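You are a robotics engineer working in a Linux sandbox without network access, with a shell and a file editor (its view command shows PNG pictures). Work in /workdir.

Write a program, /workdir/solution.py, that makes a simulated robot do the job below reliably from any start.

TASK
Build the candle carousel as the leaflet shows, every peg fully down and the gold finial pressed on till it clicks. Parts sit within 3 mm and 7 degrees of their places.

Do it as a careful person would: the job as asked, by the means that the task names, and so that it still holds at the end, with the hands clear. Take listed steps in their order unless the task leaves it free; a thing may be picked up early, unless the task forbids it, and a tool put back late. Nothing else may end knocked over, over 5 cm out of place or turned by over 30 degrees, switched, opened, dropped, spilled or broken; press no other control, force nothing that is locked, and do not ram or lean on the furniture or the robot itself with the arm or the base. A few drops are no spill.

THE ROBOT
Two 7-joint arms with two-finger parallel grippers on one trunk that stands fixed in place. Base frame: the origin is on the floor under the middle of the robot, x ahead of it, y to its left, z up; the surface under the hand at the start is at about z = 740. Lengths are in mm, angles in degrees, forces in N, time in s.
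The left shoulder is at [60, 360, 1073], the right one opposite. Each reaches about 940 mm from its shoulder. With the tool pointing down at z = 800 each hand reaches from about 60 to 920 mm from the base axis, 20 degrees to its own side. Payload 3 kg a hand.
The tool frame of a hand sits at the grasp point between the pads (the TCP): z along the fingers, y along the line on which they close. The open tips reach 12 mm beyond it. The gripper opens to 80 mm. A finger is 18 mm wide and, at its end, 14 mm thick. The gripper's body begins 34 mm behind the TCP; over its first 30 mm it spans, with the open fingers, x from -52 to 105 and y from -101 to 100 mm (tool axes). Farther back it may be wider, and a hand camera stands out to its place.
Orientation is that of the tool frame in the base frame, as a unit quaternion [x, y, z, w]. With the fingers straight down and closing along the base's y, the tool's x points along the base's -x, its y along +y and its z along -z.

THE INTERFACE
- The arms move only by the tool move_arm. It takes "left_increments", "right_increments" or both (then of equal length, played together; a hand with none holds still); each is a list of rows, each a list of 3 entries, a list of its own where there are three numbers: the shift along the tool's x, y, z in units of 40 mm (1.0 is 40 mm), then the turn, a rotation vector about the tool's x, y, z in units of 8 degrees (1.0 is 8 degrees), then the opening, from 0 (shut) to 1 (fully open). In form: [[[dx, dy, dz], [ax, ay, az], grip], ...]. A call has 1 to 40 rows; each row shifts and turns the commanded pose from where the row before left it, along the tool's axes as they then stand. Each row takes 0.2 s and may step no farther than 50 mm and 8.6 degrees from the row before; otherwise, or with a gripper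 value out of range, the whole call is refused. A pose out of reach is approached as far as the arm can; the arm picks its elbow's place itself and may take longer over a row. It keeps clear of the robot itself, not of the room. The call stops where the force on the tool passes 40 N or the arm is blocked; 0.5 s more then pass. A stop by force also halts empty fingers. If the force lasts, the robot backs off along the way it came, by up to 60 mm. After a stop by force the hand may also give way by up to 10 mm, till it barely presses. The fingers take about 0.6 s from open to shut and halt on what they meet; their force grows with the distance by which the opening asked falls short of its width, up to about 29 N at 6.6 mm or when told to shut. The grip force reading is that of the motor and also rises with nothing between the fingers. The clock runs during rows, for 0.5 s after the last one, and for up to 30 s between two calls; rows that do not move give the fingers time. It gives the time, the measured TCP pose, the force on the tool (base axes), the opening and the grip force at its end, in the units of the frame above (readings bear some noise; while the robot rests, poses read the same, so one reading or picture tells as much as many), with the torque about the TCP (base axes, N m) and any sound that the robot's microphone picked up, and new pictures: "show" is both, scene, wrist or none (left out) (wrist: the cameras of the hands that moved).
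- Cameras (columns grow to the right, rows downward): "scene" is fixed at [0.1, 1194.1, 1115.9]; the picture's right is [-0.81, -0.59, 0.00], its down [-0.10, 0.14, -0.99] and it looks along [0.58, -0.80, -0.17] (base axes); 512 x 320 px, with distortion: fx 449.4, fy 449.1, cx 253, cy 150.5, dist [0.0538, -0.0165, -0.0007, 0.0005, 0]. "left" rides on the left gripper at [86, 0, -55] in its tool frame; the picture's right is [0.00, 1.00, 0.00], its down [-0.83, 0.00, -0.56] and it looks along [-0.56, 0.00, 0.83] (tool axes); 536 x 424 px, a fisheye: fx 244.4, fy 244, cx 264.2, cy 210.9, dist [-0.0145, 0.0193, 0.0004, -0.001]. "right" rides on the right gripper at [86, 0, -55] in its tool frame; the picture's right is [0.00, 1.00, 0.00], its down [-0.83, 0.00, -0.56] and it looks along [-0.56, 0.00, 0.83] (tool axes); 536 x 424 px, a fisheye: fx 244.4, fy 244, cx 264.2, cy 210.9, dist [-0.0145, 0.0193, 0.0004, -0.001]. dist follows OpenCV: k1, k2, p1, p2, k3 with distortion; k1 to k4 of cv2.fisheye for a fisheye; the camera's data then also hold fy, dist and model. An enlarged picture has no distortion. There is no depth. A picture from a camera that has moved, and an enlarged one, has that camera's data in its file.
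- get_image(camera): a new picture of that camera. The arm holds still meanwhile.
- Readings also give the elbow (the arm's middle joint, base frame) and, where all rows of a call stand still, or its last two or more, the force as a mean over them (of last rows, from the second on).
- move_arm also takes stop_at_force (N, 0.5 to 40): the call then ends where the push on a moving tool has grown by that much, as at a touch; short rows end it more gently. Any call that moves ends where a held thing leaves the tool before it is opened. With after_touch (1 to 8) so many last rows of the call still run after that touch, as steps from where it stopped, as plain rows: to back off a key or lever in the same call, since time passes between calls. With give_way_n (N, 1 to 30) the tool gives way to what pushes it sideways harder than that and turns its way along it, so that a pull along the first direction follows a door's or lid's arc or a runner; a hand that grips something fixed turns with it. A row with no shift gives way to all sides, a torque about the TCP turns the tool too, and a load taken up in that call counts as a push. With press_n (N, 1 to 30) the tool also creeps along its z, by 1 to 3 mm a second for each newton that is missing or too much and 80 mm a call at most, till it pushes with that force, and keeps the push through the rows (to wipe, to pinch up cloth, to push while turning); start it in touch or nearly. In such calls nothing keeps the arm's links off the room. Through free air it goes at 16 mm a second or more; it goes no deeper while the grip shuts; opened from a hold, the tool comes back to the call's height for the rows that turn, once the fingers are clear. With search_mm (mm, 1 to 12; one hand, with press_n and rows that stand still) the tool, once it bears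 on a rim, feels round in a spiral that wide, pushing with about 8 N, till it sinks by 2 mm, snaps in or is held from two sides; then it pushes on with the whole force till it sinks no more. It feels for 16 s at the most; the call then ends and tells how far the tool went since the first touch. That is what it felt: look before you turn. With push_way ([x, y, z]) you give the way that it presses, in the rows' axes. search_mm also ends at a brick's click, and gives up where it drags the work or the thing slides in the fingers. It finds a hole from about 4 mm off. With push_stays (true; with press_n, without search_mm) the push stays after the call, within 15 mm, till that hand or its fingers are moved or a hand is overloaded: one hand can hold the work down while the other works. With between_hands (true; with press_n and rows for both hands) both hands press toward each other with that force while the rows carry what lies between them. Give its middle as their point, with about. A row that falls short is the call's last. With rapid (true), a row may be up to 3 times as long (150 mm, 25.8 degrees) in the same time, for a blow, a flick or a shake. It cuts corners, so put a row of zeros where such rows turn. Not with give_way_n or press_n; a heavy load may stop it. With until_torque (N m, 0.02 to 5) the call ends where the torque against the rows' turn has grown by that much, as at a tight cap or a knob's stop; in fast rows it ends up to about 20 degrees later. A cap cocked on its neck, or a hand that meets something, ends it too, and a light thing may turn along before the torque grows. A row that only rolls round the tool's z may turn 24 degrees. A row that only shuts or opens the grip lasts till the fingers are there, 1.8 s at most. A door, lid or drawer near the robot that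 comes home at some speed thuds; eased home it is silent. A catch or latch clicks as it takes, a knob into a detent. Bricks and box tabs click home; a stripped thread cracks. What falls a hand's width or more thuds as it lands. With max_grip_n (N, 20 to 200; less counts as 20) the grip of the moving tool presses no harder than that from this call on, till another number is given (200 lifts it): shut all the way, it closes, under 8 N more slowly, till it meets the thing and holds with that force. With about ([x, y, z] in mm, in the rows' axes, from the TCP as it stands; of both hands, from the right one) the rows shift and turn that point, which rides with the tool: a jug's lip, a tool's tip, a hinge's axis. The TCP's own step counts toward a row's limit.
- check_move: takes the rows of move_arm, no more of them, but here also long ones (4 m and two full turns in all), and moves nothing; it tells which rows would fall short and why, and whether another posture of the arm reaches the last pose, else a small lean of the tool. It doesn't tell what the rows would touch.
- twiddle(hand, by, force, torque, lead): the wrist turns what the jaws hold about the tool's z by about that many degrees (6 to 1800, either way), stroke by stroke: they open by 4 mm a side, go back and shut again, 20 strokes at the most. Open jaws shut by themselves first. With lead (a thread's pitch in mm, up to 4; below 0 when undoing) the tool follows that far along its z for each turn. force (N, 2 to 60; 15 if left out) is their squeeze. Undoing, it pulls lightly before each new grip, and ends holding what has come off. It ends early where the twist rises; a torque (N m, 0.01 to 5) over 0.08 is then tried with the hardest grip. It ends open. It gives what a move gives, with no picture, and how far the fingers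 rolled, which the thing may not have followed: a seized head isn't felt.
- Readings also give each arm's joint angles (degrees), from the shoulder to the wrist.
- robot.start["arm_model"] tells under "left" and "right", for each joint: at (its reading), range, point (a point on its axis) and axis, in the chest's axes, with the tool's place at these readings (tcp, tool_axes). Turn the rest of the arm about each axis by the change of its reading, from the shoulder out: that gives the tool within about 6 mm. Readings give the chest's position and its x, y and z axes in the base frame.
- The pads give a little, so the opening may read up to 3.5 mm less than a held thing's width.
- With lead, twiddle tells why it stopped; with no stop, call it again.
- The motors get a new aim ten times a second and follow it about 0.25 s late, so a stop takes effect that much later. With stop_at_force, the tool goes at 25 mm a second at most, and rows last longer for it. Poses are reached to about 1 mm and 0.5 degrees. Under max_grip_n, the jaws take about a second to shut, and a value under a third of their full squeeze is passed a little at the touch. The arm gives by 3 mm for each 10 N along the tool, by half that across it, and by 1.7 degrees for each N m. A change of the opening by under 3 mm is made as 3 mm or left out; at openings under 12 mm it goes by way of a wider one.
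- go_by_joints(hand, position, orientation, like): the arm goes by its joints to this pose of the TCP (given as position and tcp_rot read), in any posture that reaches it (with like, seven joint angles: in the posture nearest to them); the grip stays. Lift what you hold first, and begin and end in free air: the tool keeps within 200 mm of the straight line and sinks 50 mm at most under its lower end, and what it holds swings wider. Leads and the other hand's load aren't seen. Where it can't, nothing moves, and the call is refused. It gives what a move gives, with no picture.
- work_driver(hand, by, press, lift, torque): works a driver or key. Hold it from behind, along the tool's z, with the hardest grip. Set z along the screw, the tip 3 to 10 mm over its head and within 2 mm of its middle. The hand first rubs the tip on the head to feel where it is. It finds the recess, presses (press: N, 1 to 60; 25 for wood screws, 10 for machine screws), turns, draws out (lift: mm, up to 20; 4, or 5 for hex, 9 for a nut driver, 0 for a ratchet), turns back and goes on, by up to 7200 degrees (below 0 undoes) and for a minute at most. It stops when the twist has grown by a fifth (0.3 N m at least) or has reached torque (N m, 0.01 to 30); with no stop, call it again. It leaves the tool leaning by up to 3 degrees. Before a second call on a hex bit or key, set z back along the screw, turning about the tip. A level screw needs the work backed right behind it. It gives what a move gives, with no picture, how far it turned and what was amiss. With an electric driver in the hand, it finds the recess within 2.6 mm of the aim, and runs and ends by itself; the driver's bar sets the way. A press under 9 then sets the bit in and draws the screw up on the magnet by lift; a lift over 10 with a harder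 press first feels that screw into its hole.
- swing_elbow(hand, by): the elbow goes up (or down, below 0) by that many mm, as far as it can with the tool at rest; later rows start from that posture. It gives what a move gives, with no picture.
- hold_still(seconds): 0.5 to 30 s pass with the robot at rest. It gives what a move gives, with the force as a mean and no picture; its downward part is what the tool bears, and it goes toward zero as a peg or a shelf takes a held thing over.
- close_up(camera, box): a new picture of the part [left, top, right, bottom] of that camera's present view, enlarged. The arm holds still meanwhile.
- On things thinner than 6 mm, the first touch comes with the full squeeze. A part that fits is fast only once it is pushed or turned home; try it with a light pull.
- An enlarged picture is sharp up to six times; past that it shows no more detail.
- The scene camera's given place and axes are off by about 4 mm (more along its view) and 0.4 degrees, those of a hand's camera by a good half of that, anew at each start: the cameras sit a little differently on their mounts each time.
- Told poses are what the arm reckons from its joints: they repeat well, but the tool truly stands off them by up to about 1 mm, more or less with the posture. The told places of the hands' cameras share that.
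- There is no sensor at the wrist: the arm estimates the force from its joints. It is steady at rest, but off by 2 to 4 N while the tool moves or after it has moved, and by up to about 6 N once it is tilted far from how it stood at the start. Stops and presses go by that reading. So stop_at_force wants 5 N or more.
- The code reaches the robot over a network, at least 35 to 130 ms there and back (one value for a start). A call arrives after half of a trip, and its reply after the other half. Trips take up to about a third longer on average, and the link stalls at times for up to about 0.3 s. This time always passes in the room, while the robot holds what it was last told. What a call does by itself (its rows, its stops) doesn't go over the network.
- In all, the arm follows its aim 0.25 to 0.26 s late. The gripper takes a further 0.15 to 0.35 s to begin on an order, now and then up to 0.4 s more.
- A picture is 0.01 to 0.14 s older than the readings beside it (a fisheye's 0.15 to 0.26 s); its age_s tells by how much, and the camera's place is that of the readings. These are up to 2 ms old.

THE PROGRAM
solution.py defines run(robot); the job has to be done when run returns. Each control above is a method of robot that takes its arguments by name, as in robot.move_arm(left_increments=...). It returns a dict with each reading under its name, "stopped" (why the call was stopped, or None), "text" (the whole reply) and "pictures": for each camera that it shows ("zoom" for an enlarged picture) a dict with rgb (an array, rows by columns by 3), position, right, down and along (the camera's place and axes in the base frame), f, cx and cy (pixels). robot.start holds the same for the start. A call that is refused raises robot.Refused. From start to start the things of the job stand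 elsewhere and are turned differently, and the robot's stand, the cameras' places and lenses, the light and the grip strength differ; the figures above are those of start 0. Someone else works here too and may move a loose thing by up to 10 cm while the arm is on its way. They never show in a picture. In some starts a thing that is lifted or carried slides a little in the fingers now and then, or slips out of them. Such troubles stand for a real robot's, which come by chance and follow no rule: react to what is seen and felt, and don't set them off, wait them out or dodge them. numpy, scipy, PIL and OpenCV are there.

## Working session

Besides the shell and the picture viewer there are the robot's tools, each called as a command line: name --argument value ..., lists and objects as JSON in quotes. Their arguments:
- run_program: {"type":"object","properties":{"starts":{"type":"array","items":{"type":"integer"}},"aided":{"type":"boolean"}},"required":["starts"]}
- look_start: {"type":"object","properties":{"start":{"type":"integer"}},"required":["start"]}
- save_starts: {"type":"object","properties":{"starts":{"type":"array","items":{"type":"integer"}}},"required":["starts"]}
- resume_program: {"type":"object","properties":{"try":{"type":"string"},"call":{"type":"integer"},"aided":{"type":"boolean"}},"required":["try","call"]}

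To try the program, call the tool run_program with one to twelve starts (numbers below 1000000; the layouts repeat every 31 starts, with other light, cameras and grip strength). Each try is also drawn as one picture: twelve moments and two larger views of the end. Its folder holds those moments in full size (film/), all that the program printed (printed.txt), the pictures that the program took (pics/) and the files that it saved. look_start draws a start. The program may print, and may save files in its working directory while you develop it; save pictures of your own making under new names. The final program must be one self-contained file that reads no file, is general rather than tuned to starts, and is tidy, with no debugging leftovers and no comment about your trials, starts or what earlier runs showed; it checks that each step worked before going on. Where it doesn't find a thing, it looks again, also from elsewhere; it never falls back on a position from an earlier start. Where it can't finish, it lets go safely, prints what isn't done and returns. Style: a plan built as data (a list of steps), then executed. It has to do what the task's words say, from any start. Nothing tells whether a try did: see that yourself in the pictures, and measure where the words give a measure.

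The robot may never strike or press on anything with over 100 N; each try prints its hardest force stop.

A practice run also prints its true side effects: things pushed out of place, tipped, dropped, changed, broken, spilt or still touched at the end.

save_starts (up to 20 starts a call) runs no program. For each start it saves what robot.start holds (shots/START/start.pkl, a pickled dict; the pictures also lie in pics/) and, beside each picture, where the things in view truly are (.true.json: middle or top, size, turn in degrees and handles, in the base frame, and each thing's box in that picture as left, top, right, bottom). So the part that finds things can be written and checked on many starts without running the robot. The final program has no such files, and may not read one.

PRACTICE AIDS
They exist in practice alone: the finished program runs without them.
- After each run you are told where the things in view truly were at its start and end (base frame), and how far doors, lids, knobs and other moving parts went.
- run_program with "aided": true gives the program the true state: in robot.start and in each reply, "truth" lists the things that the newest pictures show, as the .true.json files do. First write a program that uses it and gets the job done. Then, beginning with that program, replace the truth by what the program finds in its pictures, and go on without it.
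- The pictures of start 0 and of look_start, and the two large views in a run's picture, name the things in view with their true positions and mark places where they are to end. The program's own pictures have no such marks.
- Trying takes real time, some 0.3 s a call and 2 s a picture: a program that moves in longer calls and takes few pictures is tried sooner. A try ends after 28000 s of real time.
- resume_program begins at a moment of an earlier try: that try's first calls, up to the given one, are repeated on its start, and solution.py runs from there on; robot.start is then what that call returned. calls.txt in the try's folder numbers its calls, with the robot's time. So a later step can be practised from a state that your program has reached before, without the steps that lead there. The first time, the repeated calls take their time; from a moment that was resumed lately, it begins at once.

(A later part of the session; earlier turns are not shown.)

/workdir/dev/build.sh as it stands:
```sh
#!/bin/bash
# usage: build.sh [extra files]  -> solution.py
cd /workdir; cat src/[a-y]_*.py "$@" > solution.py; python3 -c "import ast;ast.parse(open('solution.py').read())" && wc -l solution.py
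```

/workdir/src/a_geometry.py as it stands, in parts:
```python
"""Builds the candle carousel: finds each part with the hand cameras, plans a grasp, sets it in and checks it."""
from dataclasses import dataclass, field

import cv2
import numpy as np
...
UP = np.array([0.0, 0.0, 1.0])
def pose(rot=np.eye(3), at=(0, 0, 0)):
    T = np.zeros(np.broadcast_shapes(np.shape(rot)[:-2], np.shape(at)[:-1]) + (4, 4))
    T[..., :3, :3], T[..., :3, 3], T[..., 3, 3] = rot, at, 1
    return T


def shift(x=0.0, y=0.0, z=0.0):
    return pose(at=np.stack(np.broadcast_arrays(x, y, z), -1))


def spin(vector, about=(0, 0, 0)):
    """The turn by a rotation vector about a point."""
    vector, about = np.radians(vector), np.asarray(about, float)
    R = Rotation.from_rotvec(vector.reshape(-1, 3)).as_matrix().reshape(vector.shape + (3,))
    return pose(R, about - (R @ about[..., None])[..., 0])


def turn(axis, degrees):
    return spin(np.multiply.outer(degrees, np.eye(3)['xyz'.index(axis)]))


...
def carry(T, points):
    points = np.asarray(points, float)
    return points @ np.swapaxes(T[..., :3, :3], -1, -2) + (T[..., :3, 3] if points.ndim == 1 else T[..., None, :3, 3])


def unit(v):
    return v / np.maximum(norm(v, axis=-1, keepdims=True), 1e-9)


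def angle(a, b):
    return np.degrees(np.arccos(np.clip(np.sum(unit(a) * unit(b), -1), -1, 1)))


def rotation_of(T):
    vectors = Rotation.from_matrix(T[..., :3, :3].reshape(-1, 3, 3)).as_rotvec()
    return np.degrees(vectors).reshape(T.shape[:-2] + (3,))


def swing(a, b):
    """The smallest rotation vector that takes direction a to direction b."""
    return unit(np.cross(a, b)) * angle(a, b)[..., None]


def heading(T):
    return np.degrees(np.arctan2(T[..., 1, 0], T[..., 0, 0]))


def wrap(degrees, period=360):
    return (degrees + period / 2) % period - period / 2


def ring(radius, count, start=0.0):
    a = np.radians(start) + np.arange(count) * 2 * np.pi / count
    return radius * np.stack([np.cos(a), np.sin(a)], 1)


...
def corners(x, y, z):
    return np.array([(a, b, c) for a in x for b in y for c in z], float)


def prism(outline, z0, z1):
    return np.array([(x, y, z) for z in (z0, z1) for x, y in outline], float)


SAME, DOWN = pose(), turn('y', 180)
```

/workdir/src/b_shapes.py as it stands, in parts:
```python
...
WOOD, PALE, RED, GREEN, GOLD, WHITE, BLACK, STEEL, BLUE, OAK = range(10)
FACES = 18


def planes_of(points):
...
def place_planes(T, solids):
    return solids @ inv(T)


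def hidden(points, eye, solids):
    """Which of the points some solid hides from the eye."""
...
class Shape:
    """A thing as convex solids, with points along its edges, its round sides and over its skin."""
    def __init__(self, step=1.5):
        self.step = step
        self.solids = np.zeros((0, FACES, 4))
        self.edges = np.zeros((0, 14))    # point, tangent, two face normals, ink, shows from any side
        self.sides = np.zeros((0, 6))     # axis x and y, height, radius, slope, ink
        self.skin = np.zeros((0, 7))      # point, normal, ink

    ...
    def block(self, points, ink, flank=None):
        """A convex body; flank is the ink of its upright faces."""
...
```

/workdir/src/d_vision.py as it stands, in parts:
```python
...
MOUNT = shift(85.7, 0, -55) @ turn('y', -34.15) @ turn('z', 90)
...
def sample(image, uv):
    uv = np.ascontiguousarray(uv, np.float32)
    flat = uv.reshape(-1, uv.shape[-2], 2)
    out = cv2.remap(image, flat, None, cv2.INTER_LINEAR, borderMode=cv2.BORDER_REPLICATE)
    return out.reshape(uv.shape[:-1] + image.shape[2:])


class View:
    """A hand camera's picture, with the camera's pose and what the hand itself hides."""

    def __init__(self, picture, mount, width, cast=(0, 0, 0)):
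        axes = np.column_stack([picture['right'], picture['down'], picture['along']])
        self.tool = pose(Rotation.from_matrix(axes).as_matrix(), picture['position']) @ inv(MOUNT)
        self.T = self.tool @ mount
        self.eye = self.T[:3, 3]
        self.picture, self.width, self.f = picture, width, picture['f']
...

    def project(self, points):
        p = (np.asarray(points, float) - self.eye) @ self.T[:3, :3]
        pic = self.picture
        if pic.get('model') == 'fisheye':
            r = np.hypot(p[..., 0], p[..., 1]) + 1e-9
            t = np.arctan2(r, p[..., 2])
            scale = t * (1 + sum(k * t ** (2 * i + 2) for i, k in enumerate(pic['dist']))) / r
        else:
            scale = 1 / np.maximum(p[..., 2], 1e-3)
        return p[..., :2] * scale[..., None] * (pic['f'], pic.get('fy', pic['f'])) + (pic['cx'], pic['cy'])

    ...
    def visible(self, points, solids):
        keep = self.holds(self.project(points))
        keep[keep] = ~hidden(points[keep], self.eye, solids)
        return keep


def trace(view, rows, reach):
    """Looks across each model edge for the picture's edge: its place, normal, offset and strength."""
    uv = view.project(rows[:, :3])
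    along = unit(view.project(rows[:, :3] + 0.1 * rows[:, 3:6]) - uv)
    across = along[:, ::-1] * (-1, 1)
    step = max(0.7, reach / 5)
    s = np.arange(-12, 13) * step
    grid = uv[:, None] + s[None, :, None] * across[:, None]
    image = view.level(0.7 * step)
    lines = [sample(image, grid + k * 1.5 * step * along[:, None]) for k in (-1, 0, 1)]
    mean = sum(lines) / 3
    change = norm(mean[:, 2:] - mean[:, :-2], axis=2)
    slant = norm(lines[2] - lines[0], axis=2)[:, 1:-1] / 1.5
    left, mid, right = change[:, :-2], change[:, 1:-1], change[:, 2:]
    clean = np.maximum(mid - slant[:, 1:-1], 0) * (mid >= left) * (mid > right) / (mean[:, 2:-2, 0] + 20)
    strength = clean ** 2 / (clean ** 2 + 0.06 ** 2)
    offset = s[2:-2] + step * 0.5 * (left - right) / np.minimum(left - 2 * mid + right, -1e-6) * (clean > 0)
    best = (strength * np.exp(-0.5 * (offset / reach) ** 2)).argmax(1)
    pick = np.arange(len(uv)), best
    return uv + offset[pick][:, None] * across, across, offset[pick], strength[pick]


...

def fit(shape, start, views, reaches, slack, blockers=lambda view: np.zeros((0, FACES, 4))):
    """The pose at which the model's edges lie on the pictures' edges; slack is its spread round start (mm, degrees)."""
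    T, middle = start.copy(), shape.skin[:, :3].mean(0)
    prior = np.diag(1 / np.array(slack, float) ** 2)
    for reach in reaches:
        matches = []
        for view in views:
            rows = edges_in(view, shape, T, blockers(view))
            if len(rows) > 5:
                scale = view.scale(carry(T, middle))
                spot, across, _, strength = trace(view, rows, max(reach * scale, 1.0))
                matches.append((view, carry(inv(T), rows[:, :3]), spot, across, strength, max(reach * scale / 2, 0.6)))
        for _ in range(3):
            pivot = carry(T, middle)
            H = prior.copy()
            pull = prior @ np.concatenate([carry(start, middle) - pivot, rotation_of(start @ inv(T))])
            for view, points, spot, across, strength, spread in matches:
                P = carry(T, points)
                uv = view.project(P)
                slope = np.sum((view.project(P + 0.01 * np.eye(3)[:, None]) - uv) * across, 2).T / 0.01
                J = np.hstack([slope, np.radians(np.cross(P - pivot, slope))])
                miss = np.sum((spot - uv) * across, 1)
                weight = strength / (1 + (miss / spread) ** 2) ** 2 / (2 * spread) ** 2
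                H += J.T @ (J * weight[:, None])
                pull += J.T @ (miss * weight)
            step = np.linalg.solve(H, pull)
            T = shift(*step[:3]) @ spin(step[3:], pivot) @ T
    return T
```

View /workdir/view/a.png

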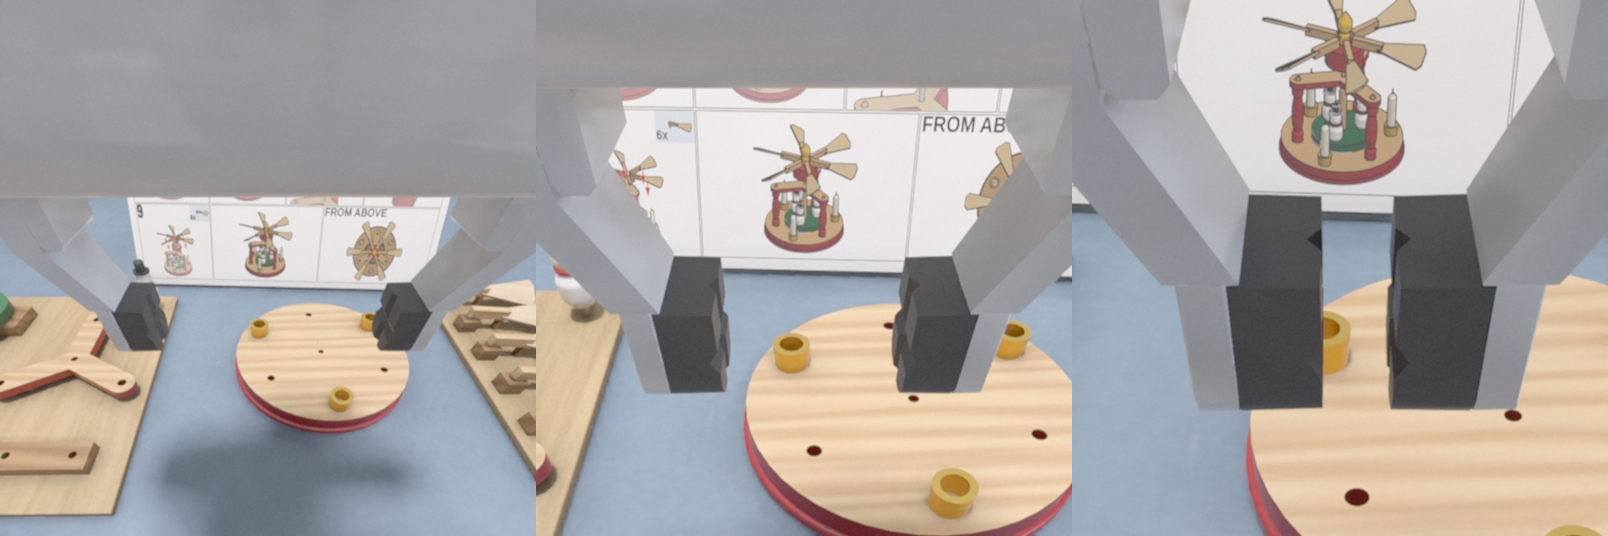

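```bash
cd /workdir
python3 - <<'E'
s=open('/workdir/src/d_vision.py').read()
a=s.index('class View:'); b=s.index('    def project(self')
s=s[:a]+'''def camera_pose(picture):
    axes = np.column_stack([picture['right'], picture['down'], picture['along']])
    return pose(Rotation.from_matrix(axes).as_matrix(), picture['position'])


class View:
    """A picture with its camera's pose and the solids of the hand that took it."""

    def __init__(self, picture, T, hand=NOTHING, tool=None):
        self.picture, self.T, self.hand, self.tool = picture, T, hand, tool
        self.eye, self.f = T[:3, 3], picture['f']
        self.size = np.array(picture['rgb'].shape[1::-1])
        self.rgb = picture['rgb'].astype(np.float32)
        self.blurred = {}

'''+s[b:]
s=s.replace("blockers=lambda view: np.zeros((0, FACES, 4))","solids=NOTHING").replace("blockers(view)","solids")
s=s.replace("keep[keep] = ~hidden(points[keep], self.eye, solids)","keep[keep] = ~hidden(points[keep], self.eye, np.concatenate([solids, self.hand]))")
s=s.replace('''def trace(view''','''def mosaic(wide, tiles, centre, half, pitch):
    """A picture straight down from the wide view's place, pieced together from it and its enlarged tiles."""
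    count, f = int(2 * half / pitch), (wide.eye[2] - centre[2]) / pitch
    cx, cy = (wide.eye[:2] - centre[:2]) * (1, -1) / pitch + count / 2
    u, v = np.meshgrid(np.arange(count), np.arange(count))
    points = np.stack([wide.eye[0] + (u - cx) * pitch, wide.eye[1] - (v - cy) * pitch, u * 0 + centre[2]], -1)
    coarse = sample(wide.rgb, wide.project(points))
    rgb, total = coarse * 1e-3, np.full((count, count, 1), 1e-3)
    for tile in tiles:
        uv = tile.project(points)
        weight = np.clip(np.minimum(uv - 2, tile.size - 3 - uv).min(-1, keepdims=True) / 30, 0, 1)
        patch = sample(tile.rgb, uv) * weight
        rgb, total = rgb + patch * (coarse * weight).sum((0, 1)) / (patch.sum((0, 1)) + 1), total + weight
    return View({'rgb': rgb / total, 'f': f, 'cx': cx, 'cy': cy}, pose(at=wide.eye) @ turn('x', 180), wide.hand)


def trace(view''')
open('/workdir/src/d_vision.py','w').write(s)
s=open('/workdir/src/b_shapes.py').read()
s=s.replace("FACES = 18\n","FACES = 18\nNOTHING = np.zeros((0, FACES, 4))\n").replace("self.solids = np.zeros((0, FACES, 4))","self.solids = NOTHING")
open('/workdir/src/b_shapes.py','w').write(s)
s=open('/workdir/src/a_geometry.py').read()
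s=s.replace("from dataclasses import dataclass, field\n","from dataclasses import dataclass\nfrom functools import cache\n")
open('/workdir/src/a_geometry.py','w').write(s)
E
cat > src/e_hand.py <<'E'


# ---------------------------------------------------------------- the hand

@cache
def pads_shape(width):
    shape = Shape(0.5)
    for side in (-1, 1):
        shape.block(corners((-9, 9), (side * width / 2, side * (width / 2 + 9)), (-7, 8.5)), BLACK)
    return shape


@cache
def hand_shape(width):
    """The hand and wrist in the tool frame, with the fingers that far apart."""
    shape, w = Shape(3), width / 2
    for side in (-1, 1):
        shape.block(corners((-9, 9), (side * w, side * (w + 14.5)), (-7, 12)), BLACK)
        shape.block(np.vstack([corners((-9, 9), (side * (w + 8), side * (w + 15)), (-3,)),
                               corners((-10.5, 10.5), (side * (w + 14), side * (w + 26)), (-20, -35))]), WHITE)
    shape.step = 5
    shape.block(np.vstack([corners((-20, 20), (-101, 101), (-34,)), corners((-28, 28), (-101, 101), (-105,))]), WHITE)
    shape.box(-40, 0, 12, 17, -82, -41, BLACK).box(0, 0, 30, 88, -145, -105, WHITE)
    shape.block(prism(ring(57, 12), -270, -105), WHITE)
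    return shape


@cache
def hand_points(width):
    """Points all over the hand and its camera."""
    stalk = np.vstack([corners((25,), (-14, 14), (-105, -80)), corners((80, 108), (-15, 15), (-80, -45))])
    shapes = hand_shape(width), Shape(4).block(stalk, BLACK)
    points = np.vstack([rows[:, :3] for shape in shapes for rows in (shape.edges, shape.skin)])
    tips = corners((-9, 0, 9), [side * (width / 2 + y) for side in (-1, 1) for y in (0, 7, 14.5)], (12,))
    grain = np.where(points[:, 2:] > -30, 3, np.where(points[:, 2:] > -110, 7, 20))
    return np.vstack([tips, points[np.unique(np.hstack([points // grain, grain]), axis=0, return_index=True)[1]]])
E
cat > src/f_arm.py <<'E'


# ---------------------------------------------------------------- the arms

UPPER_ARM, FOREARM, WRIST_OFFSET, HAND_LENGTH = 326.6, 392.8, 88, 207


class Trouble(Exception):
    """A step did not go as it should."""


def across(v, axis):
    return v - axis * np.sum(v * axis, -1, keepdims=True)


class Arm:
    """One arm: its reach, its moves, its fingers and its camera."""

    def __init__(self, robot, side):
        self.robot, self.side, self.reading = robot, side, robot.start
        self.sign = 1 if side == 'left' else -1
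        chest = pose(np.transpose(robot.start['chest axes']), robot.start['chest position'])
        self.shoulder = carry(chest, robot.start['arm_model'][side]['point'][0])
        self.lens, self.mount, self.opening = robot.start['pictures'][side], MOUNT, self.width()

    def read(self, name):
        return np.array(self.reading[f'{self.side}_{name}'], float)

    def told(self):
        return pose(Rotation.from_quat(self.read('tcp_rot')).as_matrix(), self.read('position'))

    def width(self):
        return float(self.read('width'))

    def posture(self, T):
        """With the elbow up: the wrist's distance from the shoulder, its bend, and the winding of the last joint."""
        z = T[..., :3, 2]
        back = T[..., :3, 3] - HAND_LENGTH * z
        forearm = self.shoulder - back
        for _ in range(3):
            inward = self.shoulder - back - WRIST_OFFSET * unit(across(forearm, z))
            span = norm(inward, axis=-1, keepdims=True)
            rise = np.arccos(np.clip((FOREARM ** 2 + span ** 2 - UPPER_ARM ** 2) / (2 * FOREARM * span), -1, 1)) + 0.2
            forearm = np.cos(rise) * unit(inward) + np.sin(rise) * unit(across(UP, unit(inward)))
        x, y = np.sum(forearm * T[..., :3, 0], -1), np.sum(forearm * T[..., :3, 1], -1)
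        return span[..., 0], angle(-forearm, z), wrap(np.degrees(np.arctan2(y, x)) + 45 * self.sign) - 45 * self.sign

    def strain(self, T):
        """How near the poses are to the arm's limits; infinite beyond them."""
        span, bend, winding = self.posture(T)
        nearness = np.stack([(span - 660) / 55, (400 - span) / 110, (50 - bend) / 40, (bend - 115) / 35,
                             (np.abs(winding + 45 * self.sign) - 100) / 58])
        return np.where(nearness.max(0) < 1, np.sum(np.maximum(nearness, 0) ** 2, 0), np.inf)

    def split(self, T):
        """A pose as position, lean and a yaw that is counted the way the last joint winds."""
        lean, out = swing(-UP, T[:3, 2]), T[:3, 3] - self.shoulder
        near = np.degrees(np.arctan2(out[1], out[0])) + self.posture(T)[2]
        return np.array([*T[:3, 3], *lean, near + wrap(heading(spin(-lean) @ T @ DOWN) - near)])

    def line(self, start, end, pace=48.0):
        """Poses from start to end, a row's length apart."""
        a, b = self.split(start), self.split(end)
        if angle(start[:3, 0], end[:3, 0]) < 20:
            b[6] = a[6] + wrap(b[6] - a[6])
        count = int(np.ceil(max(norm((b - a)[:3]) / pace, norm((b - a)[3:]) / min(pace, 7.5), 1)))
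        v = a + (b - a) * np.linspace(0, 1, count + 1)[1:, None]
        return pose(at=v[:, :3]) @ spin(v[:, 3:6]) @ turn('z', v[:, 6]) @ DOWN

    def path(self, stops, pace=48.0):
        return np.concatenate([self.line(a, b, pace) for a, b in zip([self.told(), *stops], stops)])

    def rows(self, start, path):
        steps = inv(np.concatenate([[start], path[:-1]])) @ path
        grip = float(np.clip(self.opening / 80, 0, 1))
        rows = [[(step[:3, 3] / 40).tolist(), (rotation_of(step) / 8).tolist(), grip] for step in steps]
        return {f'{self.side}_increments': rows}

    def reaches(self, *stops):
        path = self.path(stops)
        rows = self.rows(self.told(), path[::-1 - (len(path) - 1) // 40][::-1])
        return self.robot.check_move(**rows)['every row is in reach']

    def go(self, *stops, pace=48.0, **options):
        """Moves through the poses; tells whether it got to the last one."""
        start, path = self.told(), self.path(stops, pace)
        for first in range(0, len(path), 40):
            part = path[first:first + 40]
            self.reading = self.robot.move_arm(**self.rows(start, part), **options)
            miss, start = inv(part[-1]) @ self.told(), part[-1]
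            if self.reading['stopped'] or norm(miss[:3, 3]) > 5 or norm(rotation_of(miss)) > 4:
                return False
        return True

    def fingers(self, opening):
        self.opening = opening
        self.go(self.told())

    def seen(self, picture):
        tool = camera_pose(picture) @ inv(MOUNT)
        return View(picture, tool @ self.mount, place_planes(tool, hand_shape(round(self.width())).solids), tool)

    def view(self):
        return self.seen(self.robot.get_image(camera=self.side)['pictures'][self.side])

    def zoom(self, points):
        """An enlarged picture that takes in the points."""
        wide = View(self.lens, self.told() @ self.mount)
        uv = np.clip(wide.project(points), 0, wide.size)
        middle, half = (uv.min(0) + uv.max(0)) / 2, np.maximum(np.ptp(uv, axis=0) / 2, 30)
        box = np.clip([middle - half, middle + half + 1], 0, wide.size).astype(int).ravel().tolist()
        return self.seen(self.robot.close_up(camera=self.side, box=box)['pictures']['zoom'])

    def station(self, centre, distance):
        """A pose from which the camera looks down on a point, past the fingers."""
        stands = pose(at=centre) @ turn('y', np.arange(15, -35, -5)) @ DOWN
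        stands = stands @ shift(*(distance * np.array([0.31, 0, -0.95]) - MOUNT[:3, 3]))
        return stands[np.argmin(self.strain(stands) + 0.05 * np.arange(len(stands)))]
E
cat > dev/e3.py <<'E'


def run(robot):
    import pickle
    A={s:Arm(robot,s) for s in ('left','right')}
    out={}
    lay=None
    for s,a in A.items():
        a.go(a.told()@shift(z=a.told()[2,3]-1100), a.station(np.array([600,a.sign*220,740.]),460))
    truth=robot.get_image(camera='scene')['truth']
    for s,a in A.items():
        r=robot.get_image(camera=s); truth+=r['truth']
        out[s,'over']=(r['pictures'][s],a.width())
    def mean(n,f=lambda t:True): return np.mean([t['centre'] for t in truth if n in t['name'] and f(t)],0)
    pl=mean('plinth'); can=mean('canopy'); 
    C={'left':can+[-22,52,0],'plinth':pl,'right':np.array([can[0]-22,pl[1]-300,0])}
    for s,a in A.items():
        for w in (80,44,14):
            a.fingers(w); a.fingers(w)
            v=a.zoom(carry(a.told(),corners((-14,14),(-w/2-16,w/2+16),(-12,14)))); out[s,'pads',w]=(v.picture,a.width())
        a.fingers(80)
    park=lambda a:a.go(shift(380,a.sign*480,1080)@DOWN)
    for name,s in (('right','right'),('plinth','left'),('left','left')):
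        a=A[s]; c=np.array([*C[name][:2],748.])
        if name=='plinth': park(A['right'])
        T=a.station(c,390); ok=a.reaches(T); print(name,ok,a.go(T),np.round(a.posture(T)),a.read('joint angles'),np.round(a.split(T)))
        a.fingers(80)
        h=150 if name=='plinth' else 250
        tiles=[a.zoom(c+corners((-15*i,h*i),(-15*j,h*j),(0,))).picture for i in (-1,1) for j in (-1,1)] if name!='plinth' else [a.zoom(c+corners((-h,h),(-h,h),(0,))).picture]
        out[name]=(c,a.view().picture,tiles,a.width(),s)
    pickle.dump(out,open('scan.pkl','wb'))
E
dev/build.sh dev/e3.py; cat > /tmp/v.py <<'E'
exec(open('dev/lib.py').read())
S=pickle.load(open('shots/3/start.pkl','rb'))
class R: start=S
a=Arm(R,'left')
m,out=pickle.load(open('runs/010_start3/ik.pkl','rb'))
for A0,q0,T,told,q,el,txt,st in out[:30:2]: print(np.round(a.posture(told)),q[5:],np.round(a.split(told)),a.strain(told))
b=Arm(R,'right'); print(b.posture(b.told()),b.read('joint angles'), len(hand_points(20)), len(hand_shape(20).solids))
E
python3 /tmp/v.py
```

```text
645 solution.py
[ 606.   70. -184.] [  66.8 -182.9] [ 748.  171. 1053.  -60.   -4.    0. -155.] 0.4434079185004317
[440.  63.  -5.] [64.7 -5.2] [ 593.  249. 1044.  -58.  -14.    0.   44.] 0.0
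[570.  60. 104.] [82.6 70.8] [ 694.  297. 1018.    0.   -0.    0.   98.] 0.7224312869656507
[407.  25. -74.] [50.5 -3.5] [601. 360. 923.  -7. -59.   0.  91.] 0.38495092414912385
[524.  27.  76.] [ 23.8 -58.4] [ 739.  169. 1058.   14.  -60.    0.  -30.] 0.4615444368201741
[475.  29.  75.] [63.4 28.4] [666. 331. 955.   1. -14.   0.  69.] 0.3940724955278841
[670. 108.  59.] [121.2  36.2] [ 639.  171. 1034.    0.   34.   -0.   44.] 0.0401172081574844
[ 542.   72. -190.] [ 35.1 106.8] [ 711.  227. 1059.   59.  -46.    0. -264.] 0.5895496730550178
[585.  95. -25.] [103.5 -31.4] [620. 295. 970. -52.  27.   0.  -3.] 0.0
[ 542.   31. -193.] [  36.4 -185.1] [781. 426. 997. -20. -69.   0. -61.] 0.8919606366784183
[ 537.   48. -151.] [  52.3 -159.2] [ 676.  449.  917.  -17.   -4.    0. -124.] 0.012908560654373239
[444.  44.  58.] [-32.3 -57.4] [ 677.  284. 1004.   27.  -70.    0.  -71.] 0.02841125646904012
[562.  65. 118.] [37.  57.3] [ 744.  416. 1020.   61.  -23.    0.   64.] inf
[691. 118.  46.] [131.9  59.2] [640. 518. 935.  23.  53.  -0.  53.] 0.3208762673241569
[719. 125.  63.] [124.3  64. ] [ 708.  268. 1004.    9.   35.   -0.   55.] inf
(array(488.7), np.float64(56.08788315822414), np.float64(-23.759008236353964)) [ 19.2   2.8   4.7 121.7  -0.2  55.4  24.1] 1832 8
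```

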